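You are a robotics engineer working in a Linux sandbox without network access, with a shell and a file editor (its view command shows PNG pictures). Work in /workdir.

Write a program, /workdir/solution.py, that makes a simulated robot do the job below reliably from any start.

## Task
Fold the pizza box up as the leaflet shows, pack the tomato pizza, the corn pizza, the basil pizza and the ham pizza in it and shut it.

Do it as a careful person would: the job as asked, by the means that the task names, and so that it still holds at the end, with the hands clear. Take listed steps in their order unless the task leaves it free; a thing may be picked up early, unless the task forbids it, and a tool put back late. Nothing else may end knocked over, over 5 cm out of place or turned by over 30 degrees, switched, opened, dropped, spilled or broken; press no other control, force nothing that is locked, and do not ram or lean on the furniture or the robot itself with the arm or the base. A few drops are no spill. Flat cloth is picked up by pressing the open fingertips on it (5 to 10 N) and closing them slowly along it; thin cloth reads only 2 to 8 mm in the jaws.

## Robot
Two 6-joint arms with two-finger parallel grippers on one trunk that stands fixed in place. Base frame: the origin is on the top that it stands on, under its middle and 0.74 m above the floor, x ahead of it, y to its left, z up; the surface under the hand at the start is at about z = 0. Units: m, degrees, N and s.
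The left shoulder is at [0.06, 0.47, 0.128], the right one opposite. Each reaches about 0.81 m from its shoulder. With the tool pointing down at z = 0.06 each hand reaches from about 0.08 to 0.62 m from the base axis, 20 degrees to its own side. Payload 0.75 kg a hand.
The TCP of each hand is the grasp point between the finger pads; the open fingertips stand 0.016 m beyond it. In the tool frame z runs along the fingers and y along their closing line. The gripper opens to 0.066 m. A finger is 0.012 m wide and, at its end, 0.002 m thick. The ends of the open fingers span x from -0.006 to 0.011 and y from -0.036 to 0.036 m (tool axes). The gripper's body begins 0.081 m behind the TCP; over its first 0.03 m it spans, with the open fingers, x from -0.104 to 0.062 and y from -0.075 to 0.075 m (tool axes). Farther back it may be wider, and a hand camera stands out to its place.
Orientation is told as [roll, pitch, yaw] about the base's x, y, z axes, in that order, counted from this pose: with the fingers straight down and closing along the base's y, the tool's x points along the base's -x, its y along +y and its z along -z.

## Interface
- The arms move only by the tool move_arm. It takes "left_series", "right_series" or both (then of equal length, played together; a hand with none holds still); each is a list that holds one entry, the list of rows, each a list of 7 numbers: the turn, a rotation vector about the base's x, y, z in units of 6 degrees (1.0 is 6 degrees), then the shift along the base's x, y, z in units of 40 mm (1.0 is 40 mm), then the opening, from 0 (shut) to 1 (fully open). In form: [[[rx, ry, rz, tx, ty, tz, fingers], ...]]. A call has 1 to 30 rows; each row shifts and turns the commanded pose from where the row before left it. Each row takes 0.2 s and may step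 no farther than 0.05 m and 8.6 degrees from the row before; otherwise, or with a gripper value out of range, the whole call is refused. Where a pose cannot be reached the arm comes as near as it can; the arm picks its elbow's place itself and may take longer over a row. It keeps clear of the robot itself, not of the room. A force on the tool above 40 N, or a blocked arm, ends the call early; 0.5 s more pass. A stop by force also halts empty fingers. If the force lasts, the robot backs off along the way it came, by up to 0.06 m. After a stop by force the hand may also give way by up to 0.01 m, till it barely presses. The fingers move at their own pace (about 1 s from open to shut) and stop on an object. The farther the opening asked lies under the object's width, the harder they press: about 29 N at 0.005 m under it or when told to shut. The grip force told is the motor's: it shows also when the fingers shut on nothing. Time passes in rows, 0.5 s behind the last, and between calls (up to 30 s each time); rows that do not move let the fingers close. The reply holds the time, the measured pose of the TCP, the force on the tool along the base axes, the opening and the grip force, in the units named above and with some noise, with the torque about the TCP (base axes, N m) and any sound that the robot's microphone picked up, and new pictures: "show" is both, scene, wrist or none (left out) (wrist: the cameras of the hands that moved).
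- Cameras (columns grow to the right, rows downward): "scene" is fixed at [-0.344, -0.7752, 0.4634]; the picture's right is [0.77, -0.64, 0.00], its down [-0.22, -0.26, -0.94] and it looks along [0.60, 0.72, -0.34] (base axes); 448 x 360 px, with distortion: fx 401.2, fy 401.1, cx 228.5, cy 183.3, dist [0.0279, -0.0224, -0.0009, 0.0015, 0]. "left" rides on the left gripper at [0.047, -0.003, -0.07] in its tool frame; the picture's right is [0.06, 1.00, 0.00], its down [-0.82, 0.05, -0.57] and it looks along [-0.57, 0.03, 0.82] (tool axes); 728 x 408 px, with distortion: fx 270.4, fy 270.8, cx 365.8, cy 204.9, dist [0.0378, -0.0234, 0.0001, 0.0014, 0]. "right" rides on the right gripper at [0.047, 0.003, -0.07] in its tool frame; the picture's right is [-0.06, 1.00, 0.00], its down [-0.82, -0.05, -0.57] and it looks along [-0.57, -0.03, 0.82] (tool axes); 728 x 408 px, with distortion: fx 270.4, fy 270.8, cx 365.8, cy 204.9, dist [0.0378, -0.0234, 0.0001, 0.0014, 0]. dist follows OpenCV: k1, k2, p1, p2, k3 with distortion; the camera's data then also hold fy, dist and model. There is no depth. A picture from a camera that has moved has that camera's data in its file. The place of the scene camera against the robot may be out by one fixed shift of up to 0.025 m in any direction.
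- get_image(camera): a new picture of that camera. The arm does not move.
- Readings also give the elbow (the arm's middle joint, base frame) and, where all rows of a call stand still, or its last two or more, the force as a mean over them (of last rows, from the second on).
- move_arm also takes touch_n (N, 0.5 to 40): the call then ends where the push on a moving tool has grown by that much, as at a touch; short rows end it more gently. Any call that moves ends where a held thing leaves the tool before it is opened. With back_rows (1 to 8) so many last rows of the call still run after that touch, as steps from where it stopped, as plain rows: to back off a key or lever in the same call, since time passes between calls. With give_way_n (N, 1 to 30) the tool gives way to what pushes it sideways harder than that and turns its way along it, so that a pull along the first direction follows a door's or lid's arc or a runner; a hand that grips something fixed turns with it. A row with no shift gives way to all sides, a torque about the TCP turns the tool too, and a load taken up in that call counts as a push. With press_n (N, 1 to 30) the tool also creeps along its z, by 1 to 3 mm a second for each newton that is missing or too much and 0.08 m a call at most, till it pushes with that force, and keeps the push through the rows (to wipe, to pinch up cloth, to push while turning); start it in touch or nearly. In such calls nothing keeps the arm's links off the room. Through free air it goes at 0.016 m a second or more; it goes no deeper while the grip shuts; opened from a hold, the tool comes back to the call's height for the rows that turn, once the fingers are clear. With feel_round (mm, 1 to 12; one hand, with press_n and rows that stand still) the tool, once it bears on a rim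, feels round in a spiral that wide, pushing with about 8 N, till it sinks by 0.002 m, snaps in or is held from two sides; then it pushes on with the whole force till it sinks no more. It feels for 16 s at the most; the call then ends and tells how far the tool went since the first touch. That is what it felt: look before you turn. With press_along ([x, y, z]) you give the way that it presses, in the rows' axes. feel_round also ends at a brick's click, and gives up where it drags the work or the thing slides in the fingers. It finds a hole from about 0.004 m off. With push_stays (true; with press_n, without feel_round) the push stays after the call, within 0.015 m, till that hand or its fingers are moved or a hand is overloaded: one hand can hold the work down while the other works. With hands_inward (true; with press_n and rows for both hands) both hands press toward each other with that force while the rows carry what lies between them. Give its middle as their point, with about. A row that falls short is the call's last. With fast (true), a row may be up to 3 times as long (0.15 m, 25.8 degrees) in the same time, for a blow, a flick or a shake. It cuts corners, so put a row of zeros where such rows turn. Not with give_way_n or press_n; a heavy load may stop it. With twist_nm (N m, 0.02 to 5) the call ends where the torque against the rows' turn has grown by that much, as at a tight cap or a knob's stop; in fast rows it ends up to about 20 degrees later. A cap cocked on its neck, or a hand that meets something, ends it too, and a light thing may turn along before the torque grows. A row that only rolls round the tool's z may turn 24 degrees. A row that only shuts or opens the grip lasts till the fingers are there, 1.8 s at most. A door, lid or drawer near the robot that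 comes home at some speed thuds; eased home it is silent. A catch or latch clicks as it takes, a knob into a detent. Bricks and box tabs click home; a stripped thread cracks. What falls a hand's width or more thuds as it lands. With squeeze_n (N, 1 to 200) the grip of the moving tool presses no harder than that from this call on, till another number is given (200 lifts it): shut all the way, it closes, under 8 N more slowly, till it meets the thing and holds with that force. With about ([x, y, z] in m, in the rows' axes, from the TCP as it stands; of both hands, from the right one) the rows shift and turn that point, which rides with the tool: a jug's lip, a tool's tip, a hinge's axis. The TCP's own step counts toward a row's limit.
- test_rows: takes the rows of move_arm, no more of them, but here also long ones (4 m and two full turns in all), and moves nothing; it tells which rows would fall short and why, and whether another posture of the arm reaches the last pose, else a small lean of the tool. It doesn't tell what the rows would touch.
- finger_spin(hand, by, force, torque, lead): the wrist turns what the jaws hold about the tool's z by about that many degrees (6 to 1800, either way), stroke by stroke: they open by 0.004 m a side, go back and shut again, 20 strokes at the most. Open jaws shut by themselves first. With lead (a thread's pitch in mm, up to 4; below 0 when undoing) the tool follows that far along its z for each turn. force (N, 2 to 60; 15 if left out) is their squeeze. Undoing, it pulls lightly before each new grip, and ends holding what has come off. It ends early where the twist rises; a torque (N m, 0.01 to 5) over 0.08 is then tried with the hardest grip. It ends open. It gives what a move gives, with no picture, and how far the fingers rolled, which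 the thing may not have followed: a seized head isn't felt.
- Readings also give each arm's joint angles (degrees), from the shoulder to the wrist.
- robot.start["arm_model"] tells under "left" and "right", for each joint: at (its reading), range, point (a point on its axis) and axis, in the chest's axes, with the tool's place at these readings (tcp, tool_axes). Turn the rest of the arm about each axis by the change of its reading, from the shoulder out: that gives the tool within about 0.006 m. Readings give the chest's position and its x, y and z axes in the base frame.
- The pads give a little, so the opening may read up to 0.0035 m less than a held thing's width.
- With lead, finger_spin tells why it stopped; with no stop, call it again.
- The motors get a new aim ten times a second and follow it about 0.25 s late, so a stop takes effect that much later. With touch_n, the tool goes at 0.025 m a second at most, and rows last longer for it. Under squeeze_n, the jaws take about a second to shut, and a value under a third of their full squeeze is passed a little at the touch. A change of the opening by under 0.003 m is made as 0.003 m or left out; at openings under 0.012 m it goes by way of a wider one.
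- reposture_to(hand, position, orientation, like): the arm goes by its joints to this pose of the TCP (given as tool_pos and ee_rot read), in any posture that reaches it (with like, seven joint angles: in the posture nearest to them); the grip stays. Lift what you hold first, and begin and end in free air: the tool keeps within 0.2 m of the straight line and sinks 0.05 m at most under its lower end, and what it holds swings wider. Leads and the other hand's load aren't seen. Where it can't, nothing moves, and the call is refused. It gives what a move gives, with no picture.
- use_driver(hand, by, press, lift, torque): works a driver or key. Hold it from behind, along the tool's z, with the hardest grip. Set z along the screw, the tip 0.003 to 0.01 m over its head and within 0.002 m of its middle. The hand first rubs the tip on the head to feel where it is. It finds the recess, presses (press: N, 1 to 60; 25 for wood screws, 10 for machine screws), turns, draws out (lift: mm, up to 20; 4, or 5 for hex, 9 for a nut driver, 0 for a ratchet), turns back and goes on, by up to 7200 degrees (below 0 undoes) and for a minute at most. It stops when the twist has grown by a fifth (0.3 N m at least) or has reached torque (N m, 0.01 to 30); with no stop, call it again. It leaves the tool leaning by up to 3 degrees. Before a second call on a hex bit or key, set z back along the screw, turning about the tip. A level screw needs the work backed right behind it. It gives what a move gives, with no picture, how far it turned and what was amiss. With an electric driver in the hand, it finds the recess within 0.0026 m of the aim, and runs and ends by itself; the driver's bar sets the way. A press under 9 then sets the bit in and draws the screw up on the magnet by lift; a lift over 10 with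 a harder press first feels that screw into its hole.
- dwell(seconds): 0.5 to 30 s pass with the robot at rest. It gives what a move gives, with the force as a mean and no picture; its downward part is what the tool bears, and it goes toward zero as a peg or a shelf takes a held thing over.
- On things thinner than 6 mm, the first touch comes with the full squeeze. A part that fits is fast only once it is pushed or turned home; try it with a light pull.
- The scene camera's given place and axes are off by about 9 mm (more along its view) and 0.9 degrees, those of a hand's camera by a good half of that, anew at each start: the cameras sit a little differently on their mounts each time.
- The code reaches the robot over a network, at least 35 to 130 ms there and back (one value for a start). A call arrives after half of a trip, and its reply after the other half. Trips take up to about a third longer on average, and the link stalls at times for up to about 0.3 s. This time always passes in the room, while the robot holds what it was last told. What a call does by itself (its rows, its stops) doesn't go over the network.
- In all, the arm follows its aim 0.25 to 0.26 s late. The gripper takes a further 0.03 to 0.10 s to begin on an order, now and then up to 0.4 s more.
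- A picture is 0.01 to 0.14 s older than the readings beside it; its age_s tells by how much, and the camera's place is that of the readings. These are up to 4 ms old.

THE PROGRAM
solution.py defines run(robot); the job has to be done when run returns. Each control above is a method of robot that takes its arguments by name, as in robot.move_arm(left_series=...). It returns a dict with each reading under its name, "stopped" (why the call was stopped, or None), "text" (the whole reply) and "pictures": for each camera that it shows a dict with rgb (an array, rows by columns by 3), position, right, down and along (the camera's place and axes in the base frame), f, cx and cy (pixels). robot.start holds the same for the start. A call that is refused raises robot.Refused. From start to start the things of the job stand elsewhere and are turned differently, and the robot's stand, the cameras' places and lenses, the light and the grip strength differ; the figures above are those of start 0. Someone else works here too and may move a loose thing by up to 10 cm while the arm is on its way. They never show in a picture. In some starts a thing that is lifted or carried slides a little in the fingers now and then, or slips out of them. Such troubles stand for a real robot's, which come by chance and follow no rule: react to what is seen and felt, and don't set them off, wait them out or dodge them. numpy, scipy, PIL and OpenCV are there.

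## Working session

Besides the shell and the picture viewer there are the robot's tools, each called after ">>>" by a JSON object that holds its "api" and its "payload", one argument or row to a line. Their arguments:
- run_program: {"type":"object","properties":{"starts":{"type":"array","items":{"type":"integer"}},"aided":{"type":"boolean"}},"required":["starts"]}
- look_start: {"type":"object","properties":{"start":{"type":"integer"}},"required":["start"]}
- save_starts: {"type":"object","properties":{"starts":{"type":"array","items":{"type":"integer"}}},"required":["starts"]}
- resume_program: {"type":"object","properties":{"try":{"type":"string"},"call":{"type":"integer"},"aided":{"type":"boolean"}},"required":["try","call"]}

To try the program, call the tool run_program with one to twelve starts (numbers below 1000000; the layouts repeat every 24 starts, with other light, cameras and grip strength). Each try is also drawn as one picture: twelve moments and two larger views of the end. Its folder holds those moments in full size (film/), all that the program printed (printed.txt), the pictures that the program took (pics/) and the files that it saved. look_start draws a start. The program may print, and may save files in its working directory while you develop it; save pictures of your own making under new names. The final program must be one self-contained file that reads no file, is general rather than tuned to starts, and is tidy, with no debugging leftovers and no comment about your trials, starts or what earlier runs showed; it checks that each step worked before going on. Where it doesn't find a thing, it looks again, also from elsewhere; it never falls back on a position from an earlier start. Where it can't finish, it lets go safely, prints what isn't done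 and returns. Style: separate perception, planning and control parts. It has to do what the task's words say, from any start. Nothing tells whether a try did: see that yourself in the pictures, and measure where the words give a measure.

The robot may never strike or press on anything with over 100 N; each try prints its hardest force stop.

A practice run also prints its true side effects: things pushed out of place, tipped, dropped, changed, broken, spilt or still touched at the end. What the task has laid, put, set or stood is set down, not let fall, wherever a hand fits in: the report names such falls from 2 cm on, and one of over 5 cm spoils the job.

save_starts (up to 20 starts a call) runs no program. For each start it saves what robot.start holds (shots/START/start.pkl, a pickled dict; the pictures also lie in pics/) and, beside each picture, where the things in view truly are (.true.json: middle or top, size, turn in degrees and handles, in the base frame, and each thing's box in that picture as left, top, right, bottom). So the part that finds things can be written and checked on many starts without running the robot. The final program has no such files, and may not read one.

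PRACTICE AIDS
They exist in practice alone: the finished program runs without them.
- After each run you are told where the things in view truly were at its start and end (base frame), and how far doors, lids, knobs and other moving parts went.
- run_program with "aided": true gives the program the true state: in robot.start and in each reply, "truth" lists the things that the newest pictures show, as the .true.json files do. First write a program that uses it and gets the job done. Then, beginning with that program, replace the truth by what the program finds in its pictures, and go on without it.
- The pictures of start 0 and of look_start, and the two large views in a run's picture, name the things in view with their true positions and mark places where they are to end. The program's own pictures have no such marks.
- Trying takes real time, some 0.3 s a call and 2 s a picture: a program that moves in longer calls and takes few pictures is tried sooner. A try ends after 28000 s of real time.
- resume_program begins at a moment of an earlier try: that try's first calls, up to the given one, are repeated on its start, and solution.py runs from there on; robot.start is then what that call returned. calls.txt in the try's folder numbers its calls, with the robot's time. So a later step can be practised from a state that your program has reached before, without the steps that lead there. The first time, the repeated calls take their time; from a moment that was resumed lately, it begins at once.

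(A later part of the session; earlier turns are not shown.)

```bash
cd /workdir; cat exp.py; cat solution.py; ls runs | tail -12
```

```text
"""experimental steps (not part of the solution)"""
from dev import *
def follow(x,h,before):
    p0,R0=before; p1,R1=h.pose(); w=x.w; dy=rotvec(R1@R0.T)[2]; w.state[24:26]=(p1+rot(UP*dy)@(np.r_[w.state[24:26],0]-p0))[:2]; w.state[26]+=dy; w.loosen(.004,2)
def drag(x,h,shift):
    A=x.arms; a=x.aim((0,20,3),(0,0,-1),(0,1,0),66); A.go(h,a.shifted(UP*.06),a.shifted(UP*.01)); A.go(h,a,a.but(push=-7*UP),step=.006)
    before=h.pose(); b=a.shifted(shift); A.go(h,b.but(push=-7*UP),b,step=.008); follow(x,h,before)
    A.go(h,b.shifted(UP*.015),step=.008); A.go(h,b.shifted(UP*.07))
def carry(x,h,target,s=1):
    A=x.arms; w=x.w; old=w.state[24:27].copy(); n='far wall' if s>0 else 'near wall'
    at=lambda z,wd: x.aim((s*87,20,z),(0,0,-1),(0,1,0),wd)
    A.go(h,at(75,50),at(20,50)); A.go(h,at(20,0),squeeze_n=200); A.go(h,at(20,0)); x.rep(h,'grip'); before=h.pose()
    a=at(24,0); w.state[24:27]=target; b,c,d=at(24,0),at(20,0),at(75,50); w.state[24:27]=old
    A.go(h,a,b,c,step=.01,degrees=3); x.rep(h,'moved'); follow(x,h,before); A.go(h,c.but(opening=.05),d)
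def stroke(x,h,name,edge,cam,along=0,top=46,d=None,end=None,press=18,hold=8,verbose=False,rate=3,pull=6,sq=13,clear=0,over=4,high=0,beta=150):
    A=x.arms; _,mid,out,_=Box.PANELS[name]; u=x.V(*out,0); o=x.P(*mid,3)+x.V(*cam)*along*MM; e=on_panel(x,edge[0],(*edge[1],1.5))-o+1.5*MM*UP; R=np.hypot(e@u,e[2])*1000; th=np.arctan2(e[2],e@u)
    d=d or (9 if th<.1 else min(R-8,61-R*np.cos(th)))
    def at(roll,w,under=0,press=press,pull=0):
        r=np.radians(roll); c=u*np.cos(r)+UP*np.sin(r); ax=tool_axes(u*np.sin(r)-UP*np.cos(r),x.V(*cam))
        return Aim(o-u*d*MM+c*w/2*MM,ax,max(0,w-under)*MM,-press*UP-pull*u,-w/2*MM*np.sign(ax[:,1]@c))
    def rep(t):
        p,Rr=h.pose(); s=Rr[:,1]*np.sign(Rr[:,1]@u)*h.opening/2; f=lambda q: np.array([(q-o)@u,(q-o)@x.V(*cam),q[2]])*1000
        log('  ',t,'in',f(p-s),'out',f(p+s),'w',round(h.opening*1000,1),h.grip,'F',round(h.force@u),h.force[2],'yaw',round(np.degrees(rotvec(Rr@h.aim.axes.T))[2],1))
    flat=th<.1; r0=-3 if flat else -1; a=at(r0,66,press=0)
    w=d+R*np.cos(th); b=a.shifted(u*clear*MM); A.go(h,b.shifted(UP*(.025+high*MM+R*MM*np.sin(th))),b.shifted(UP*.008)); A.settle(h); clear and A.go(h,a.shifted(UP*.006),step=.004); A.go(h,at(r0,66,press=3),step=.004)
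    if flat and over: w-=over; A.go(h,at(r0,w,press=2),at(r0,w,press=2),squeeze_n=9)
    A.go(h,at(r0,w if flat and over else 66),at(r0,w-1,7,pull=pull*flat),at(r0,w-1,7,pull=pull*flat),squeeze_n=sq if flat else 9)
    if verbose: rep('sq')
    rise=R*np.sin(th); roll=r0
    span=lambda r: d*np.cos(np.radians(r))+np.sqrt(max(0,R*R-(rise+d*np.sin(np.radians(r)))**2))
    be=np.radians(beta); end=(d*np.sin(be)+1.5*np.cos(be)+1.5)/np.sin(be-np.radians(top))
    if flat:
        A.go(h,at(-2,w-1,7,pull=pull),at(-.5,w-1,7,pull=pull),at(20,w-2,7,pull=pull),degrees=rate); rep(20); A.go(h,at(top,w-4,7),degrees=rate)
    else:
        for nxt in [*range(12,top-5,12),top]:
            w=max(end,h.opening*1000+max(-6,span(nxt)-span(roll))); A.go(h,at(nxt,w,min(7,w-end)),degrees=3); roll=nxt
            if verbose: rep(nxt)
        for k in range(8):
            w=h.opening*1000
            if w<end+1 or (k and w>last-.7): break
            last=w; v=max(end,w-2); A.go(h,at(top,v,min(7,v-end)),squeeze_n=13)
    rep(f'top d={d:.0f} end={end:.1f}'); x.rb.dwell(seconds=hold); x.sync(h,'top')
    a=at(top,66,press=0); w=h.opening*1000; h.aim=h.aim.but(opening=(w+3.5)*MM); A.go(h,at(top,w+3.5,press=2),at(top,w+3.5,press=0),*[at(top,v,press=0) for v in np.arange(w+8,66,6)],at(top,66,press=0),a.shifted(UP*.03+u*.004),a.shifted(UP*(.07+high*MM)))
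def hold(x,h,p=(0,30),lean=(0,.5),cam=(0,1,0),press=15):
    a=x.aim((*p,3),(-lean[0],-lean[1],-1),cam,66); x.arms.go(h,a.shifted(UP*.08),a.shifted(UP*.01)); x.arms.go(h,a,a.but(push=-press*UP),step=.005)
def unhold(x,h):
    a=h.aim.but(push=(0,0,0)); x.arms.go(h,a,a.shifted(UP*.09))
def on_panel(x,name,flat,angles={}):
    ang=x.w.state[27:].copy()
    for n,v in angles.items(): ang[Box.NAMES.index(n)]=np.radians(v)
    return carried(panel_poses(ang,x.w.frame()),[Box.NAMES.index(name)],np.array([flat],float)*MM)[0]
def panel(x,name,angles={}):
    ang=x.w.state[27:].copy()
    for n,v in angles.items(): ang[Box.NAMES.index(n)]=np.radians(v)
    M,t=panel_poses(ang,x.w.frame()); k=Box.NAMES.index(name); return M[k],t[k]
def ear(x,h,s,end,top,r=38,depth=22,hold=8,wall=86):
    A=x.arms; side='far' if s>0 else 'near'; n=f'{side} {end} ear'; e=-1 if end=='front' else 1; wn=f'{side} wall'
    def at(a,w,up=0,tilt=wall):
        M,t=panel(x,n,{n:a,wn:tilt}); ax=tool_axes(panel(x,n,{n:a,wn:wall})[0]@[-s,0,0],M@[0,e,0])
        return Aim(M@np.array([s*(134.5-depth),e*(88+r),1.5])*MM+t+UP*up*MM,ax,w*MM)
    a0=x.w.angle(n); w0=x.w.angle(wn)
    A.go(h,at(a0,30,70,w0),at(a0,30,35,w0)); A.go(h,at(a0,30,0,w0),at(a0,5),step=.01); x.rep(h,'start')
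    A.go(h,*[at(a,5) for a in np.arange(a0,top,6)],at(top,5)); x.rep(h,'end'); x.rb.dwell(seconds=hold); x.sync(h,'ear')
    rest=.67*(top-12); A.go(h,at(top-5,9),*[at(a,9) for a in np.arange(top-6,rest,-6)],at(rest,9),at(rest,24)); A.go(h,at(rest,24,70))
def renew(x,h):
    x.arms.restart(h,*h.model.chain(h.q)[:2]); h.bias*=0
def rollover(x,h,cam=(-1,0,0),verbose=True,lam0=33,high=35,along=50):
    A=x.arms; rad=np.radians
    def at(O,lam,w,push=(0,0,0)):
        c=np.array([np.cos(rad(lam)),np.sin(rad(lam))]); m=np.array(O)+c*w/2
        return x.aim((along,*m),(0,c[1],-c[0]),cam,w,push)
    def raised(t,force=2.5):
        t=rad(t); d=np.array([-np.cos(t),np.sin(t)]); n=np.array([-np.sin(t),-np.cos(t)]); H=np.array([-91.5,1.5])
        O=H+(high-1.5)*d+1.5*n; corner=H+58.5*d+1.5*n; c=np.array([np.cos(rad(lam0)),np.sin(rad(lam0))])
        return at(O+c*min(0,(corner-O)@c),lam0,66,(0,*(-n*force)))
    def rolled(psi,rho=36):
        phi=np.interp(psi,[52,70,90],[0,45,90]); p=rad(psi)
        h2=np.array([-91.5,51.5])+7*np.array([np.sin(rad(phi)),np.cos(rad(phi))])
        I=h2+rho*np.array([np.cos(p),-np.sin(p)])+1.5*np.array([np.sin(p),np.cos(p)])
        O=np.array([-93,min(high,I[1])]); v=I-O
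        return at(O,np.degrees(np.arctan2(v[1],v[0])),np.hypot(*v),(0,np.interp(psi,[0,15],[2.5,0]),-np.interp(psi,[0,10,50,90],[0,2.5,2.5,0])))
    t0=x.w.angle('front wall'); a=raised(t0,0); back=-a.axes[:,2]; out=x.V(0,-1,0)
    low=a.shifted(out*.006)
    A.go(h,low.shifted(back*.09)); A.go(h,low.shifted(back*.02),low,step=.012)
    A.track(h,*[raised(t) for t in np.arange(t0,90,4)],*[raised(90)]*4,rows=4); x.rep(h,'up')
    if verbose: x.sync(h,'up')
    for lo,hi in ((-6,45),(45,60)):
        A.track(h,*[rolled(p) for p in np.arange(lo,hi+.1,3)],squeeze_n=15); x.rep(h,hi)
        if verbose: x.sync(h,str(hi))
    at=lambda z,f: x.aim((along,-88,z),(0,0,-1),cam,0,(0,0,-f))
    h.bias*=.5; A.go(h,at(24,6),squeeze_n=13); A.go(h,at(12,10),step=.004); A.go(h,at(12,0),at(12,0),squeeze_n=20); A.go(h,at(12,0),squeeze_n=12); x.rep(h,'pinch'); x.sync(h,'pinch')
def seat(x,h,along=-58,f=28):
    A=x.arms; at=lambda z,f=0: x.aim((along,-84.5,z),(.15,-.2,-1),(0,1,0),3,(0,0,-f))
    A.go(h,at(100).shifted(x.V(0,.06,0)),at(80),at(64)); A.settle(h); x.rep(h,'over'); x.sync(h,'over'); A.go(h,at(57),step=.004)
    for z,p in ((56,8),(55,16),(54,22),(53,f)):
        A.go(h,at(z,p)); x.rep(h,p); x.sync(h,'press')
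    A.go(h,at(56,0),at(80),at(100).shifted(x.V(0,.06,0))); h.bias*=0; x.sync(h,'off')
def rub(x,h,cam=(-1,0,0),sq=16,z0=24,push=24):
    A=x.arms; at=lambda z,f: x.aim((0,-88,z),(0,0,-1),cam,0,(0,0,-f))
    A.go(h,at(z0,5),squeeze_n=sq); A.go(h,at(z0,5)); x.rep(h,'pinch'); x.sync(h,'pinch')
    for z in np.linspace(z0,8,4):
        A.track(h,at(z,push)); x.rep(h,z); x.sync(h,'rub')
    A.go(h,at(8,10),squeeze_n=200); A.go(h,at(8,10)); x.rep(h,'hard'); x.sync(h,'hard')
    A.go(h,at(10,0).but(opening=.04)); x.sync(h,'open')
def presstop(x,h,f=26,hold=8,cam=(0,-1,0),y=-87):
    A=x.arms; at=lambda z,f=0: x.aim((0,y,z),(0,0,-1),cam,66,(0,0,-f))
    A.go(h,at(80),at(64)); A.settle(h); A.go(h,at(58),step=.004)
    for k,(z,p) in enumerate(((57,8),(56,16),(54,f))):
        A.track(h,at(z,p)); x.rep(h,p); x.sync(h,'press')
    x.rb.dwell(seconds=hold); x.sync(h,'press'); A.go(h,at(56,0),at(80)); h.bias*=0; x.sync(h,'off')
def repinch(x,h,cam=(-1,0,0)):
    A=x.arms; at=lambda z,w,f=0: x.aim((0,-94+w/2 if w>12 else -88,z),(0,0,-1),cam,w,(0,0,-f))
    A.go(h,at(85,50).shifted(x.V(0,-.006,0))); A.go(h,at(20,50).shifted(x.V(0,-.006,0))); A.settle(h)
    A.track(h,*[at(20,w) for w in np.arange(50,7,-4)],squeeze_n=200); A.go(h,at(20,0,10)); A.go(h,h.aim); x.rep(h,'pinch'); x.sync(h,'pinch')
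    A.go(h,at(20,0).but(opening=.05)); A.go(h,at(85,0).but(opening=.05)); h.bias*=0; x.sync(h,'free')
def first(x,h,name,R,cam,along=0,d=5,press=18,sq=13,sq2=6,pull=6,pull2=2,switch=4,rolls=(8,12,16,22,30),over=4):
    A=x.arms; _,mid,out,_=Box.PANELS[name]; u=x.V(*out,0); o=x.P(*mid,3)+x.V(*cam)*along*MM
    def at(roll,w,under=0,press=press,pull=0):
        r=np.radians(roll); c=u*np.cos(r)+UP*np.sin(r); ax=tool_axes(u*np.sin(r)-UP*np.cos(r),x.V(*cam))
        return Aim(o-u*d*MM+c*w/2*MM,ax,max(0,w-under)*MM,-press*UP-pull*u,-w/2*MM*np.sign(ax[:,1]@c))
    def rep(t):
        p,Rr=h.pose(); s=Rr[:,1]*np.sign(Rr[:,1]@u)*h.opening/2; f=lambda q: np.array([(q-o)@u,(q-o)@x.V(*cam),q[2]])*1000
        log('  ',t,'in',f(p-s),'out',f(p+s),'w',round(h.opening*1000,1),h.grip,'F',round(h.force@u),h.force[2]); x.sync(h,str(t))
    r0=-3; a=at(r0,66,press=0); w=d+R
    A.go(h,a.shifted(UP*.025),a.shifted(UP*.008)); A.settle(h); A.go(h,at(r0,66,press=2),step=.004); h.bias*=0
    w-=over; A.go(h,at(r0,w,press=2),at(r0,w,press=2),squeeze_n=9)
    A.go(h,at(r0,w),at(r0,w-1,7,pull=pull),at(r0,w-1,7,pull=pull),squeeze_n=sq); rep('sq')
    A.go(h,at(-2,w-1,7,pull=pull),at(-.5,w-1,7,pull=pull),at(switch,w-1,7,pull=pull),degrees=3); rep(switch)
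    for r in rolls:
        A.go(h,at(r,w-1,7,pull=pull2),degrees=3,squeeze_n=sq2); rep(r)
    w=h.opening*1000; top=r; h.aim=h.aim.but(opening=min(66,w+3.5)*MM); a=at(top,66,press=0); A.go(h,at(top,min(66,w+3.5),press=2),a,a.shifted(UP*.03+u*.004),a.shifted(UP*.07))
def rub(x,h,cam=(-1,0,0),sq=11,z0=32,push=16):
    A=x.arms; at=lambda z,f,w=0: x.aim((0,-88,z),(0,0,-1),cam,w,(0,0,-f))
    h.bias*=0; A.go(h,at(z0-6,0),squeeze_n=200); A.go(h,h.aim); x.rep(h,'pinch'); x.sync(h,'pinch')
    A.go(h,at(z0-6,0),squeeze_n=sq); x.rep(h,'soft'); x.sync(h,'soft')
    for z,f in ((z0-6,push),(18,push),(10,push),(6,push+4),(6,push+8)):
        A.go(h,at(z,f),step=.003); x.rep(h,z); x.sync(h,'rub')
    x.rb.dwell(seconds=6); x.sync(h,'rub')
    A.go(h,at(10,0,14),at(10,0,50)); x.sync(h,'open')
def stroke2(x,h,name,R,cam,along=0,goal=155,P=17,S=9,pull=3,rate=3,d0=12,SB=6,hold=8,clear=0,high=0):
    A=x.arms; _,mid,out,_=Box.PANELS[name]; u=x.V(*out,0); v=np.cross(UP,u); v*=np.sign(v@x.V(1,1,0)); o=x.P(*mid,3)+v*along*MM
    th=np.radians(x.w.angle(name)); flat=R*np.sin(th)<4; reach=R*np.cos(th); d=d0 if flat else min(R-8,61-reach); w=d+reach; top=46 if th<.55 else 42
    def at(roll,w,under=0,press=P,pull=0):
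        r=np.radians(roll); c=u*np.cos(r)+UP*np.sin(r); ax=tool_axes(u*np.sin(r)-UP*np.cos(r),x.V(*cam))
        return Aim(o-u*d*MM+c*w/2*MM,ax,max(0,w-under)*MM,-press*UP-pull*u,-w/2*MM*np.sign(ax[:,1]@c))
    def rep(t):
        p,Rr=h.pose(); s=Rr[:,1]*np.sign(Rr[:,1]@u)*h.opening/2; f=lambda q: np.array([(q-o)@u,(q-o)@v,q[2]])*1000
        log('  ',t,'in',f(p-s),'out',f(p+s),'w',round(h.opening*1000,1),h.grip,'F',round(h.force@u),h.force[2],'yaw',round(np.degrees(rotvec(Rr@h.aim.axes.T))[2],1))
    r0=-3.3 if flat else -1; a=at(r0,66,press=0); b=a.shifted(u*clear*MM)
    A.go(h,b.shifted(UP*(.025+high*MM+R*MM*np.sin(th))),b.shifted(UP*.008)); A.settle(h); clear and A.go(h,a.shifted(UP*.006),step=.004); A.go(h,at(r0,66,press=3),step=.004)
    if flat:
        w-=2; A.go(h,at(r0,w,press=3),at(r0,w,press=3),squeeze_n=S)
        A.go(h,at(r0,w),at(r0,w-1,5,pull=pull),at(r0,w-1,5,pull=pull)); rep('sq')
        A.go(h,at(-2,w-1,5,pull=pull),at(-.5,w-1,5,pull=pull),at(20,w-2,5,pull=pull),at(top,w-4,5),degrees=rate)
    else:
        A.go(h,at(r0,66),at(r0,w-1,5),at(r0,w-1,5),squeeze_n=SB); rep('sq')
        rise=R*np.sin(th); roll=r0; span=lambda r: d*np.cos(np.radians(r))+np.sqrt(max(0,R*R-(rise+d*np.sin(np.radians(r)))**2))
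        be=np.radians(goal); end=(d*np.sin(be)+1.5*np.cos(be)+1.5)/np.sin(be-np.radians(top))
        for nxt in [*range(12,top-5,12),top]:
            w=max(end,h.opening*1000+max(-6,span(nxt)-span(roll))); A.go(h,at(nxt,w,min(5,w-end)),degrees=3); roll=nxt
        rep('rolled')
        for k in range(10):
            w=h.opening*1000
            if w<end+1 or (k and w>last-.7): break
            last=w; t=max(end,w-2); A.go(h,at(top,t,min(5,t-end)),squeeze_n=9 if w>25 else 12)
    rep(f'top d={d:.0f}'+('' if flat else f' end={end:.1f}')); x.rb.dwell(seconds=hold); x.sync(h,'top')
    a=at(top,66,press=0); w=min(62,h.opening*1000); h.aim=h.aim.but(opening=(w+3.5)*MM); A.go(h,at(top,w+3.5,press=2),at(top,w+3.5,press=0),*[at(top,t,press=0) for t in np.arange(w+8,66,6)],a,a.shifted(UP*.03+u*.004),a.shifted(UP*(.07+high*MM)))
def stroke3(x,h,name,R,cam,along=0,goal=155,P=20,S=12,pull=3,rate=1,dmax=19,SB=9,hold=8,clear=0,high=0,top=42,cal=True):
    A=x.arms; _,mid,out,_=Box.PANELS[name]; u=x.V(*out,0); v=np.cross(UP,u); v*=np.sign(v@x.V(1,1,0)); o=x.P(*mid,3)+v*along*MM
    th=np.radians(x.w.angle(name)); rise=R*np.sin(th); flat=th<np.radians(14); reach=R*np.cos(th); d=min(dmax if flat else R-8,61-reach); w=d+reach; dz=dr=0
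    def at(roll,w,under=0,press=P,pull=0,side=-1):
        r=np.radians(roll+dr); c=u*np.cos(r)+UP*np.sin(r); ax=tool_axes(u*np.sin(r)-UP*np.cos(r),x.V(*cam))
        return Aim(o-u*d*MM+c*w/2*MM+UP*dz*MM,ax,max(0,w-under)*MM,-press*UP-pull*u,side*w/2*MM*np.sign(ax[:,1]@c))
    def tips():
        p,Rr=h.pose(); s=Rr[:,1]*np.sign(Rr[:,1]@u)*h.opening/2; f=lambda q: np.array([(q-o)@u,(q-o)@v,q[2]])*1000; return f(p-s),f(p+s)
    def rep(t):
        M=np.array(A.reply[h.name+'_moment'])@np.cross(u,UP); i,e=tips()
        log('  ',t,'in',i,'out',e,'w',round(h.opening*1000,1),h.grip,'F',round(h.force@u),h.force[2],'lever',round((M-.016*h.force@u)/max(h.force[2],1)*1000))
    a=at(0,66,press=0); b=a.shifted(u*clear*MM)
    A.go(h,b.shifted(UP*(.025+high*MM+rise*MM)),b.shifted(UP*.008)); A.settle(h); clear and A.go(h,a.shifted(UP*.006),step=.004)
    if rise<2.5 and cal:
        c=at(-6,66,press=0,side=1); c=c.shifted(UP*.0039); A.go(h,c,c.but(push=-7*UP),step=.004); zo=tips()[1][2]; rep('outer')
    A.go(h,at(0,66,press=0),at(0,66,press=7),step=.004); zi=tips()[0][2]-3; rep('inner')
    dz=zi+.2; r0=-np.degrees(max(0,2.6-rise)/w)
    if rise<2.5 and cal: dr=np.degrees((zo-zi)/66)
    span=lambda r: d*np.cos(np.radians(r))+np.sqrt(max(0,R*R-(rise+d*np.sin(np.radians(r)))**2))
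    A.go(h,at(0,66),at(r0,66),at(r0,w,1),at(r0,w,1),squeeze_n=S if flat else SB); rep('near')
    A.go(h,at(r0,w,8,pull=pull*flat),at(r0,w,8,pull=pull*flat)); rep('sq')
    be=np.radians(goal); end=(d*np.sin(be)+1.5*np.cos(be)+1.5)/np.sin(be-np.radians(top))
    if flat:
        off=h.opening*1000-w
        for rs in (np.arange(r0+1,18,rate),(*np.arange(18,top-1,2),top)):
            A.go(h,*[at(r,span(r)+off,8+max(0,off),pull=pull*(r<30)) for r in rs]); rep(round(rs[-1]))
    else:
        roll=r0
        for nxt in [*range(12,top-5,12),top]:
            w=max(end,h.opening*1000+max(-6,span(nxt)-span(roll))); A.go(h,at(nxt,w,min(6,w-end)),degrees=3); roll=nxt
    rep('rolled')
    for k in range(10 if h.grip>2 or not flat else 0):
        w=h.opening*1000
        if w<end+1 or (k and w>last-.7): break
        last=w; t=max(end,w-2); A.go(h,at(top,t,min(6,t-end)),squeeze_n=12)
    rep(f'top d={d:.0f} end={end:.1f}'); x.rb.dwell(seconds=hold); x.sync(h,'top')
    a=at(top-5,66,press=0); w=min(62,h.opening*1000); h.aim=h.aim.but(opening=(w+3.5)*MM); A.go(h,at(top,w+3.5,press=3),*[at(top,t,press=0) for t in np.arange(w+8,66,6)],a,a.shifted(UP*.03+u*.004),a.shifted(UP*(.07+high*MM)))
def liftlid(x,h,top=58,turned=38,cam=(1,0,0),hold=8):
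    A=x.arms; a0=x.w.angle('back wall')
    def at(al,w,up=0):
        g=np.radians(min(al*.7,turned)); t2=max(min(10,al/2),al-90); f=x.V(0,np.sin(g),-np.cos(g)); p=on_panel(x,'lid flap',(0,314.7+20,1.5),{'back wall':al-t2,'lid':t2,'lid flap':90-al+np.degrees(g)})
        return Aim(p-f*up*MM,tool_axes(f,x.V(*cam)),w*MM)
    A.go(h,at(a0,40,70),at(a0,40,30)); A.go(h,at(a0,40),step=.01); A.settle(h); A.go(h,at(a0,0),squeeze_n=20); A.go(h,at(a0,0)); x.rep(h,'grip')
    for lo,hi in ((a0,50),(50,80),(80,top)):
        A.go(h,*[at(a,0) for a in np.arange(lo,hi,2.5)],at(hi,0)); x.rep(h,hi); x.sync(x.F,'lift')
    x.rb.dwell(seconds=hold); rest=50
    A.go(h,*[at(a,0) for a in np.arange(top,rest,-3)],at(rest,0)); A.go(h,at(rest,40),at(rest,40,40)); x.sync(h,'rest')
def pushlid(x,h,tilt=30,t2=45,hold=8):
    A=x.arms; a1,a2=x.w.angle('back wall'),x.w.angle('lid'); g=np.radians(tilt); f=x.V(0,-np.sin(g),-np.cos(g)); ax=tool_axes(f,x.V(0,1,0))
    def at(a1,a2,back=0,up=0):
        an={'back wall':a1,'lid':a2}; face=turn(x.V(1,0,0),20)@f; face=face if face[2]>f[2] else turn(x.V(1,0,0),-20)@f
        if a1+a2<90-tilt-20: p=on_panel(x,'lid',(0,316,0),an)+face*.02
        else: p=on_panel(x,'lid',(0,296,0),an)
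        return Aim(p+ax[:,0]*5*MM+x.V(0,back,up)*MM,ax,50*MM)
    A.go(h,at(a1,a2,20,60),at(a1,a2,20)); A.go(h,at(a1,a2),step=.01); x.rep(h,'touch')
    A.go(h,*[at(a,a2) for a in np.arange(a1,60,3)]); x.rep(h,60); x.sync(x.F,'60')
    A.go(h,*[at(a,a2) for a in np.arange(60,90.1,3)]); x.rep(h,90); x.sync(x.F,'90')
    for lo,hi in ((a2,t2/2),(t2/2,t2)):
        A.go(h,*[at(90,a) for a in np.arange(lo,hi,3)],at(90,hi)); x.rep(h,hi); x.sync(x.F,'on')
    x.rb.dwell(seconds=hold); r2=.62*(t2-8)
    A.go(h,*[at(90+(52-90)*k,t2+(r2-t2)*k) for k in np.linspace(0,1,16)]); A.go(h,at(52,r2,25),at(52,r2,25,40)); x.sync(h,'rest')
def shoehorn(x,h,y=-84,press=6):
    a=x.aim((0,y,56.5),(0,1,-1),(0,-1,0),50); x.arms.go(h,a.shifted(x.V(0,-.03,.06)),a.shifted(UP*.008)); x.arms.settle(h); x.arms.go(h,a,a.but(push=-press*UP),step=.004); x.rep(h,'horn')
def shutlid(x,h,s0=85,watch=True):
    A=x.arms; a1,a2=x.w.angle('back wall'),x.w.angle('lid'); F=x.F
    def at(a1,a2,s,tilt=45,back=0,up=0,push=0):
        g=np.radians(tilt); ax=tool_axes(x.V(0,-np.sin(g),-np.cos(g)),x.V(0,1,0)); an={'back wall':a1,'lid':a2}; k=np.radians(tilt-20.6); face=x.V(0,-np.sin(k),-np.cos(k))
        p=on_panel(x,'lid',(0,316,0),an)+face*(174.5-s)*MM if a1+a2<90-tilt+20.6 else on_panel(x,'lid',(0,141.5+s,0),an)
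        return Aim(p+ax[:,0]*5*MM+x.V(0,back,up)*MM,ax,50*MM,-push*UP)
    A.go(h,at(a1,a2,155,45,20,60),at(a1,a2,155,45,20)); A.go(h,at(a1,a2,155),step=.01); x.rep(h,'touch')
    A.go(h,*[at(a,a2,155) for a in np.arange(a1,72-a2,3)],*[at(72-a2+k*(18+a2),a2,155+k*(s0-155)) for k in np.linspace(0,1,10)]); x.rep(h,90); x.sync(F,'90')
    tilt=lambda a: np.interp(a,[30,90],[45,25])
    on=lambda lo,hi: [*[at(90,a,s0,tilt(a)) for a in np.arange(lo,hi,2.5)],at(90,hi,s0,tilt(hi))]
    A.go(h,*on(a2,55)); x.rep(h,55); x.sync(F,'55')
    def tuck(a,flap,back=0):
        ax=F.aim.axes; return Aim(on_panel(x,'lid flap',(0,314.7+21,0),{'back wall':90,'lid':a,'lid flap':flap})+ax[:,0]*5*MM-x.V(0,back,0)*MM,ax,50*MM)
    a=F.aim.but(push=(0,0,0)); A.go(F,a,a.shifted(x.V(0,-.025,.01)),tuck(72,88,15)); A.go(h,*on(55,72)); A.settle(h); x.rep(h,72); x.sync(F,'72')
    A.go(F,tuck(72,106),step=.004); x.rep(F,'tuck'); x.sync(F,'tuck')
    A.move({h:[at(90,a,s0,tilt(a)) for a in range(73,80)],F:[tuck(a,106) for a in range(73,80)]}); x.rep(h,79); x.rep(F,79); x.sync(F,'79')
    A.go(F,tuck(79,106,10),step=.004); A.go(F,F.aim.shifted(x.V(0,-.04,.02))); x.sync(F,'away')
    A.go(h,at(90,87,s0,25),at(90,90,s0,25,push=4),degrees=1); x.rep(h,'shut'); x.sync(F,'shut'); x.rb.dwell(seconds=15)
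    A.go(h,at(90,90,s0,25,up=15),step=.003); x.sync(F,'eased'); A.go(h,at(90,90,s0,25,back=30,up=90),step=.01); x.sync(F,'off'); x.rb.dwell(seconds=20); x.sync(F,'later')
import sys; sys.path.insert(0,'/workdir')
import dev
from dev import *
def board(B):
    F=B.front_hand; sg=-B.lid_side; out=[]; B.park(B.lid_hand)
    for p,f in (([.14,.3*sg,.17],[0,.15*sg,-1]),([.14,.28*sg,.10],[0,0,-1])):
        B.travel(F,Aim(p,tool_axes(f,[0,sg,0]),.066)); pic=snap(F,'board'); out.append((B.world.view(F,pic),dev.RB.fresh))
    pickle.dump(out,open('board.pkl','wb'))
def run(robot):
    job(robot,("082",0),then=board)
079_start0
080_start25
080_start26
080_start30
080_start32
080_start34
080_start40
080_start41
080_start44
081_start0
082_start0
083_start0
```

View /workdir/start0/pics/000_scene.png

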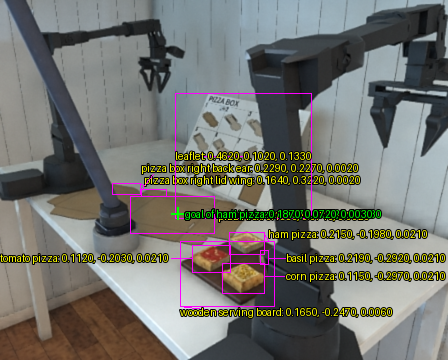

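```bash
cd /workdir; ls tmp | head -40; ls runs/083_start0 | tr '\n' ' '; cat mont.py; grep -ln "rollover" runs/*/*.py 2>/dev/null | tail -5; ls runs/078*/ | tr '\n' ' '
```

```text
a.png
b.png
clear.py
f.py
fing.py
fr.py
fr2.py
fr3.py
fr4.py
geo.py
id.py
kin.pkl
kin.py
kin2.py
l.py
l2.py
lay.py
m.py
mk.py
ortho.py
plot.py
r.py
scenes0.png
scenes1.png
survey.py
t.py
zoom.py
board.pkl calls.txt ck_1.pkl ck_2.pkl ck_3.pkl film film.png log.txt look000.pkl look001.pkl look002.pkl look003.pkl look004.pkl look005.pkl look006.pkl look007.pkl look008.pkl look009.pkl look010.pkl look011.pkl look012.pkl look013.pkl look014.pkl look015.pkl look016.pkl look017.pkl look018.pkl look019.pkl look020.pkl look021.pkl look022.pkl look023.pkl look024.pkl pics printed.txt s000.jpg s001.jpg s002.jpg s003.jpg s004.jpg s005.jpg s006.jpg s007.jpg s008.jpg s009.jpg s010.jpg s011.jpg s012.jpg s013.jpg s014.jpg s015.jpg s016.jpg s017.jpg s018.jpg s019.jpg s020.jpg s021.jpg s022.jpg s023.jpg s024.jpg s025.jpg s026.jpg solution.py import sys,glob,cv2,numpy as np
run=sorted(glob.glob('/workdir/runs/%s*/'%(sys.argv[1] if sys.argv[1]!='-' else '')))[-1]
fs=sorted(glob.glob(run+'s[0-9]*.jpg'))
if len(sys.argv)>2 and sys.argv[2]!='-': fs=[run+'s%03d.jpg'%k for p in sys.argv[2].split(',') for k in range(int(p.split('-')[0]),int(p.split('-')[-1])+1)]
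n=int(sys.argv[3]) if len(sys.argv)>3 else 3; W=1456//n; H=W*408//728
ims=[]
for f in fs[:36]:
    a=cv2.imread(f); k=min(W/a.shape[1],H/a.shape[0]); a=cv2.resize(a,None,fx=k,fy=k,interpolation=cv2.INTER_AREA); b=np.zeros((H,W,3),np.uint8); b[:a.shape[0],:a.shape[1]]=a[:H,:W]; ims.append(b)
while len(ims)%n: ims.append(ims[0]*0)
if ims: cv2.imwrite('/workdir/tmp/a.png',np.vstack([np.hstack(ims[i:i+n]) for i in range(0,len(ims),n)]))
print(run)
if len(sys.argv)<5: print(open(run+'log.txt').read()[-9000:])
runs/041_start0/solution.py
runs/042_start0/solution.py
runs/046_start0/solution.py
runs/047_start0/solution.py
runs/048_start0/solution.py
calls.txt ck_shut.pkl film film.png log.txt pics printed.txt s00.png s01.png s02.png s03.png s04.png s05.png s06.png s07.png s08.png s09.png s10.png s11.png solution.py sync00.pkl sync01.pkl sync02.pkl sync03.pkl sync04.pkl sync05.pkl sync06.pkl sync07.pkl sync08.pkl sync09.pkl sync10.pkl texts.txt 
```

```bash
cd /workdir; python3 mont.py - 25-26 2 q; ls -la tmp/*.png | tail -5
```

```text
/workdir/runs/083_start0/
-rw-r--r-- 1 agent agent  679021 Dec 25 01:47 tmp/a.png
-rw-r--r-- 1 agent agent 1501392 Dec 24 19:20 tmp/b.png
-rw-r--r-- 1 agent agent 3080499 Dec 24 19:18 tmp/scenes0.png
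-rw-r--r-- 1 agent agent 3079086 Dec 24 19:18 tmp/scenes1.png
```

View /workdir/tmp/a.png

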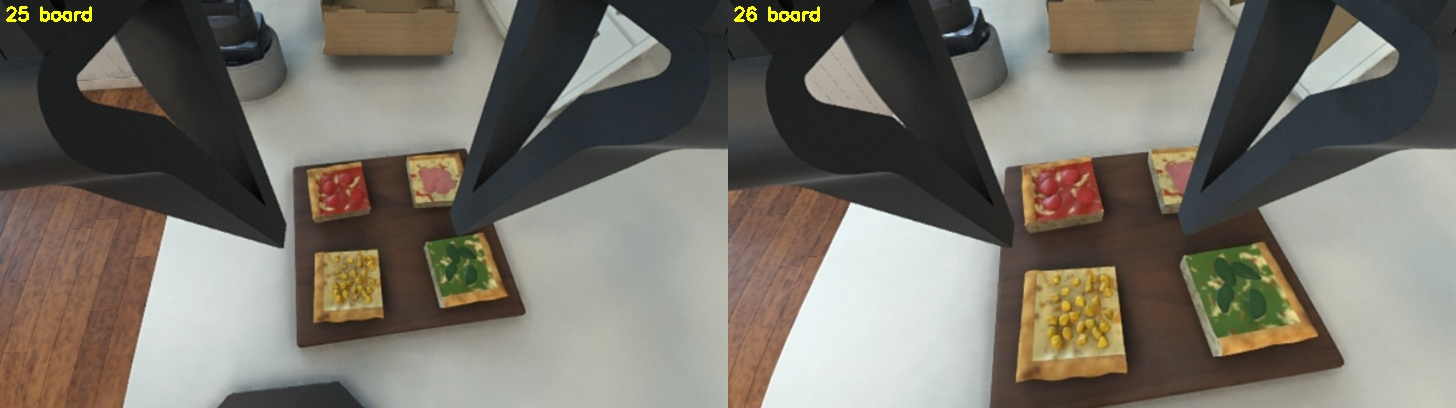

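```bash
cd /workdir; for r in $(grep -l "rollover\|seat\|tabs" runs/*/solution.py); do echo $r; done | tr '\n' ' '; echo; grep -l "click" runs/*/log.txt runs/*/texts.txt 2>/dev/null | tr '\n' ' '
```

```text
runs/033_start0/solution.py runs/034_start0/solution.py runs/036_start0/solution.py runs/039_start0/solution.py runs/040_start0/solution.py runs/041_start0/solution.py runs/042_start0/solution.py runs/046_start0/solution.py runs/047_start0/solution.py runs/048_start0/solution.py runs/053_start0/solution.py 
runs/052_start0/log.txt runs/053_start0/log.txt runs/052_start0/texts.txt runs/053_start0/texts.txt 
```

```bash
cd /workdir; for r in 048 049 050 051 052 053; do echo "--- $r"; cat runs/${r}_start0/solution.py | grep -v '^import\|^from' | cut -c1-330; done; cat runs/053_start0/log.txt | cut -c1-200 | head -60
```

```text
--- 048
def run(robot):
    x=X.load(robot,'039','front'); A=x.arms; F,L=x.F,x.L
    at=lambda z,f=0: x.aim((0,-90,z),(0,.35,-1),(0,-1,0),66,(0,0,-f))
    A.go(F,at(110),at(60)); A.settle(F); A.go(F,at(42,3),step=.004); x.rep(F); x.sync(F); A.go(F,at(60),at(110)); F.bias*=0; x.sync(F)
    A.go(F,at(130).shifted(x.V(0,-.1,0)))
    ONLY[:]=['front wall','wall top','inner wall','near wall','far wall']
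    rollover(x,F,verbose=False); x.save('pinch')
    unhold(x,L); renew(x,L); seat(x,L); x.rep(F)
    if x.w.angle('wall top')<70: return
    a=x.aim((50,-80,14),(0,0,-1),(-1,0,0),40); A.go(F,F.aim.but(opening=.014),a); x.sync(F,'open'); A.go(F,a.shifted(UP*.1)); x.sync(F,'free'); x.save('rolled')
--- 049
def run(robot):
    x=X.load(robot,'048','pinch'); A=x.arms; F,L=x.F,x.L
    ONLY[:]=['front wall','wall top','inner wall','near front']
    unhold(x,L); renew(x,L); h=L
    at=lambda z,f=0: x.aim((-58,-85.5,z),(.15,-.2,-1),(0,1,0),3,(0,0,-f))
    A.go(h,at(100).shifted(x.V(0,.06,0)),at(80),at(64)); A.settle(h); A.go(h,at(57),step=.004); A.go(h,at(55,14)); x.rep(h,'press'); x.sync(h,'press')
    for sq in (6,4,2.5,1.5):
        A.go(F,F.aim,F.aim,squeeze_n=sq); x.rep(F,sq); x.sync(h,str(sq))
        if x.w.angle('wall top')>72: break
    else:
        A.go(F,F.aim.but(opening=.013),F.aim.but(opening=.013)); x.rep(F,'open'); x.sync(h,'open')
        for sq in (3,5,8,12):
            A.go(F,F.aim.but(opening=0),F.aim.but(opening=0),squeeze_n=sq); x.rep(F,sq); x.sync(h,str(sq))
            if x.w.angle('wall top')>72: break
    x.rep(L)
--- 050
def run(robot):
    x=X.load(robot,'048','pinch'); A=x.arms; F,L=x.F,x.L
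    ONLY[:]=['front wall','wall top','inner wall','near front']
    unhold(x,L); renew(x,L); h=L
    at=lambda z,f=0: x.aim((-58,-85.5,z),(.15,-.2,-1),(0,1,0),3,(0,0,-f))
    A.go(h,at(100).shifted(x.V(0,.06,0)),at(80),at(64)); A.settle(h); A.go(h,at(57),step=.004); A.go(h,at(55,12)); x.rep(h,'press'); x.sync(h,'press'); x.save('press')
    ft=lambda y,f=0,w=16: x.aim((44,y-w/2,9),(0,0,-1),(-1,0,0),w,(0,-f,0))
    A.go(F,F.aim.but(opening=.016),squeeze_n=200); A.go(F,ft(-79)); x.rep(F,'open'); x.sync(h,'open')
    for f in (2,4,6,8,10,12):
        A.go(F,ft(-82,f),ft(-82,f),ft(-82,f)); x.rep(F,f); x.sync(h,str(f))
        if x.w.angle('wall top')>72: break
    for f in (20,28):
        A.go(h,at(52,f)); x.rep(h,f); x.sync(h,'press')
--- 051
def run(robot):
    x=X.load(robot,'050','press'); A=x.arms; F,L=x.F,x.L; h=L
    ONLY[:]=['front wall','wall top','inner wall']
    at=lambda z,f=0: x.aim((-58,-85.5,z),(.15,-.2,-1),(0,1,0),3,(0,0,-f))
    A.go(h,at(54,20)); x.rep(h,'press'); x.sync(h,'press')
    a=F.aim
    for k in range(3):
        A.go(F,a.but(opening=.013),a.but(opening=.013),squeeze_n=3); x.rep(F,'open'); x.sync(h,'open'); x.rep(L)
        if x.w.angle('wall top')>80: break
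        A.go(F,a.but(opening=0),a.but(opening=0),squeeze_n=3); x.rep(F,'shut'); x.sync(h,'shut'); x.rep(L)
    A.go(F,a.but(opening=.02),a.but(opening=.02)); x.sync(h,'open')
    for f in (24,30):
        A.go(h,at(52,f)); x.rep(h,f); x.sync(h,'press')
    A.go(h,at(56,0),at(80)); x.sync(h,'off'); x.rb.dwell(seconds=5); x.sync(h,'off')
--- 052
def run(robot):
    x=X.load(robot,'050','press'); A=x.arms; F,L=x.F,x.L; h=L
    ONLY[:]=['front wall','wall top','inner wall']
    at=lambda z,f=0: x.aim((-60,-85.5,z),(.15,-.2,-1),(0,1,0),3,(0,0,-f))
    ft=lambda y,f=0,w=16: x.aim((47,y-w/2,9),(0,0,-1),(-1,0,0),w,(0,-f,0))
    A.go(F,F.aim.but(opening=.016),squeeze_n=200); A.go(F,ft(-79)); x.rep(F,'open'); x.sync(h,'open')
    A.go(F,*[ft(-82,2)]*3); x.rep(F,'push'); x.sync(h,'push')
    for f in (18,24,28):
        A.go(h,*[at(53,f)]*2); x.rep(h,f); x.rep(F); x.sync(h,'press')
    for y in (-82,-80,-78,-74):
        A.go(F,*[ft(y)]*3); x.rep(F,y); x.sync(h,'back')
    x.rb.dwell(seconds=8); x.sync(h,'wait'); x.rep(L)
    A.go(h,at(56,0),at(80)); x.sync(h,'off'); x.rb.dwell(seconds=5); x.sync(h,'off')
--- 053
def run(robot):
    x=X.load(robot,'050','press'); A=x.arms; F,L=x.F,x.L; h=L
    at=lambda z,f=0: x.aim((-60,-85.5,z),(.15,-.2,-1),(0,1,0),3,(0,0,-f))
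    ft=lambda y,f=0,w=16,z=9: x.aim((47,y-w/2,z),(0,0,-1),(-1,0,0),w,(0,-f,0))
    A.go(F,F.aim.but(opening=.016),squeeze_n=200); A.go(F,ft(-79)); A.go(F,*[ft(-82,2)]*3); A.go(h,*[at(52,22)]*3); x.rb.dwell(seconds=2)
    A.go(F,ft(-78,0,24),ft(-73,0,30)); x.rb.dwell(seconds=6); x.sync(h,'seated'); A.go(h,at(56,0),at(80),at(110).shifted(x.V(0,.1,0))); A.go(F,ft(-73,0,30,120))
    renew(x,F); renew(x,L); A.go(F,F.home); x.sync(L); carry(x,L,[.2,.02,np.pi/2],-1); x.sync(L); x.save('rolled')
    ONLY[:]=['back','near wall','far wall','wing','lid']
    hold(x,F,(0,-30),(0,-.5),(0,-1,0))
    for s in (1,-1): ear(x,L,s,'back',152,wall=91,r=38,depth=18); x.sync(L)
    x.save('backears')
    for n,s in (('near wing',-1),('far wing',1)):
        e=(n,(s*123.7,230))
        for k in range(3): stroke(x,L,n,e,(0,1,0)); x.sync(L,n)
        stroke(x,L,n,e,(0,1,0),d=36,top=40,beta=164); x.sync(L,n)
    x.save('wings')
    for k in range(3): stroke(x,L,'lid flap',('lid flap',(0,356.5)),(-1,0,0)); x.sync(L,'flap')
    x.save('flap')
  [call 338] heard: click, click
   sync 0 seated {'near front ear': 90, 'inner wall': 95, 'front wall': 90, 'wall top': 85, 'far wall': 91, 'near wall': 90, 'far back ear': -31, 'near back ear': -29} box [ 2.  -2.   0.5] -2.0 tilt 0
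   sync 1 sync {'near wall': 90, 'near back ear': -29, 'wall top': 84, 'inner wall': 95, 'front wall': 90, 'far wall': 91, 'far back ear': -31} box [0.  0.  0.5] 0.0 tilt 0
grip L tip [-90.5  21.6  15.8] err [-3.5  1.6 -4.2] [ 0.   0.1 -0.3] w 1.9 29.3 force [-0.5 -0.8  4.4]
moved L tip [-101.2  -45.    18.3] err [-1.6  2.3 -1.7] [ 0.2  0.  -0.1] w 1.9 29.2 force [0.9 1.2 0.6]
   sync 2 sync {'near wall': 90, 'near back ear': -29, 'near front ear': 90, 'wall top': 84, 'inner wall': 95, 'front wall': 90, 'far wall': 91, 'far back ear': -31} box [-6.1 -1.2  0.5] -0.3 tilt 0
== checkpoint rolled call 354
  [call 355] stops so far: 1, the hardest at 42 N | stopped in row 11 (right hand): the force on the tool passed its limit at 42 N (the readings are from after the stop) (hand on the other arm); the c
```

```bash
cd /workdir; for r in 075 076 077 078; do echo "--- $r"; cat runs/${r}_start0/solution.py | grep -v '^import\|^from' | cut -c1-330; done; cat runs/078_start0/log.txt | cut -c1-200 | head -60
```

```text
--- 075
def steps(x):
    A=x.arms; F,L=x.F,x.L; ONLY[:]=['back wall','wing','lid']; x.sync(L)
    hold(x,F,(0,-30),(0,-.5),(0,-1,0)); liftlid(x,L); x.sync('scene'); x.sync(F)
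def run(robot):
    x=X.load(robot,'074','wings'); steps(x); x.save('lifted')
--- 076
def steps(x):
    A=x.arms; F,L=x.F,x.L; ONLY[:]=['back wall','wing','lid']; x.sync(L)
    hold(x,F,(0,-30),(0,-.5),(0,-1,0)); liftlid(x,L,top=55,turned=33); x.sync('scene')
    if hasattr(x,'qs'): x.w.expect('back wall',29,1)
    else: x.save('lifted')
    pushlid(x,L,t2=35); x.sync('scene')
def run(robot):
    x=X.load(robot,'074','wings'); steps(x); x.save('raised')
--- 077
def steps(x):
    A=x.arms; F,L=x.F,x.L; ONLY[:]=['back','wing','lid']; L.bias*=0; F.bias*=0
    unhold(x,F); shoehorn(x,F); x.sync(F); shutlid(x,L); x.sync('scene')
def run(robot):
    x=X.load(robot,'076','raised'); steps(x); x.save('shut')
--- 078
def steps(x):
    A=x.arms; F,L=x.F,x.L; ONLY[:]=['back','wing','lid']; L.bias*=0; F.bias*=0
    unhold(x,F); shoehorn(x,F,press=9); x.sync(F); shutlid(x,L); x.sync('scene')
def run(robot):
    x=X.load(robot,'076','raised'); steps(x); x.save('shut')
horn F tip [  0.9 -86.3  55.8] err [ 0.9 -2.3 -0.7] [-0.1 -0.2 -0.2] w 50.5 0.0 force [1.  0.7 7.6]
   sync 0 sync {'lid flap': 88, 'lid': 10, 'near wing': 87, 'far wing': 90} box [0.  1.  0.5] 0.0 tilt 0
touch L tip [ -0.5 235.4 143.5] err [-0.5 -2.1 -2.6] [0.  0.4 0.2] w 49.0 0.0 force [-0.2  1.4 -0.5]
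90 L tip [  0.6  83.4 129. ] err [ 0.6  1.1 -3. ] [ 0.4 -0.2  0. ] w 49.0 0.1 force [-1.2  1.6 -0.3]
   sync 1 90 {'lid': 18, 'near wing': 87, 'lid flap': 88, 'far wing': 90, 'back wall': 85, 'near back ear': 89, 'far back ear': 89} box [0.  0.  0.5] 0.0 tilt 0
55 L tip [-0.3 26.7 95.3] err [-0.3 -0.1 -3.2] [ 0.4 -0.2  0. ] w 49.0 0.1 force [-0.6  4.6  0.3]
   sync 2 55 {'lid': 56, 'lid flap': 88, 'near wing': 87, 'far wing': 90, 'back wall': 90, 'near back ear': 90, 'far back ear': 90} box [0.  0.  0.5] 0.0 tilt 0
72 L tip [-0.3 14.7 76.4] err [-0.3 -0.7 -0.2] [-0.1  0.1 -0.1] w 49.0 0.1 force [ 0.2 -0.6 -0.8]
   sync 3 72 {'lid': 72, 'lid flap': 88, 'near wing': 87, 'far wing': 90, 'back wall': 90, 'near back ear': 90} box [-0.1 -3.   0.5] 0.0 tilt 0
tuck F tip [ -0.4 -80.8  79.7] err [-0.4 -1.8 -0.9] [-0.  -0.3  0.1] w 50.5 0.0 force [-1.1 -3.7 -0.4]
   sync 4 tuck {'lid flap': 99, 'lid': 72, 'near wing': 87, 'far wing': 90, 'back wall': 90, 'near back ear': 90} box [0.  1.  0.5] -1.0 tilt 0
79 L tip [ 1.2 14.2 66.2] err [ 1.2  1.5 -0.6] [0.  0.1 0.2] w 49.0 0.1 force [-0.7  3.9  2.1]
79 F tip [  0.5 -83.3  59.4] err [ 0.4 -1.6 -0.6] [-0.1 -0.4  0. ] w 50.5 0.0 force [ 0.4 -0.6  0.4]
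   sync 5 79 {'lid': 81, 'lid flap': 98, 'near wing': 88, 'far wing': 90, 'back wall': 90} box [1.  2.  0.5] 0.0 tilt 0
   sync 6 away {'lid': 81, 'lid flap': 96, 'near wing': 88, 'far wing': 90, 'back wall': 90} box [0.  0.  0.5] 0.0 tilt 0
shut L tip [ 0.2 11.5 51.5] err [0.2 0.4 0.6] [ 0.1 -0.  -0.1] w 49.0 0.3 force [-1.1 -1.1  5. ]
   sync 7 shut {'lid': 92, 'back wall': 90, 'near wing': 88, 'far wing': 90, 'lid flap': 89} box [0.  0.  0.5] 0.0 tilt 0
   sync 8 eased {'lid': 91, 'lid flap': 88, 'near wing': 88, 'back wall': 87, 'far wing': 90} box [-1.   1.   0.5] 0.0 tilt 0
   sync 9 off {'lid flap': 88, 'lid': 91, 'back wall': 87, 'near back ear': 89, 'far back ear': 89, 'near wing': 88} box [0.  0.  0.5] 0.0 tilt 0
   sync 10 later {'lid flap': 88, 'lid': 91, 'back wall': 87, 'far back ear': 89, 'near back ear': 89, 'far wing': 90} box [0.  0.  0.5] 0.0 tilt 0
   sync 11 sync {'lid flap': 88, 'lid': 91, 'far wing': 90, 'near wing': 88} box [0.  0.  0.5] 0.0 tilt 0
== checkpoint shut call 559
```

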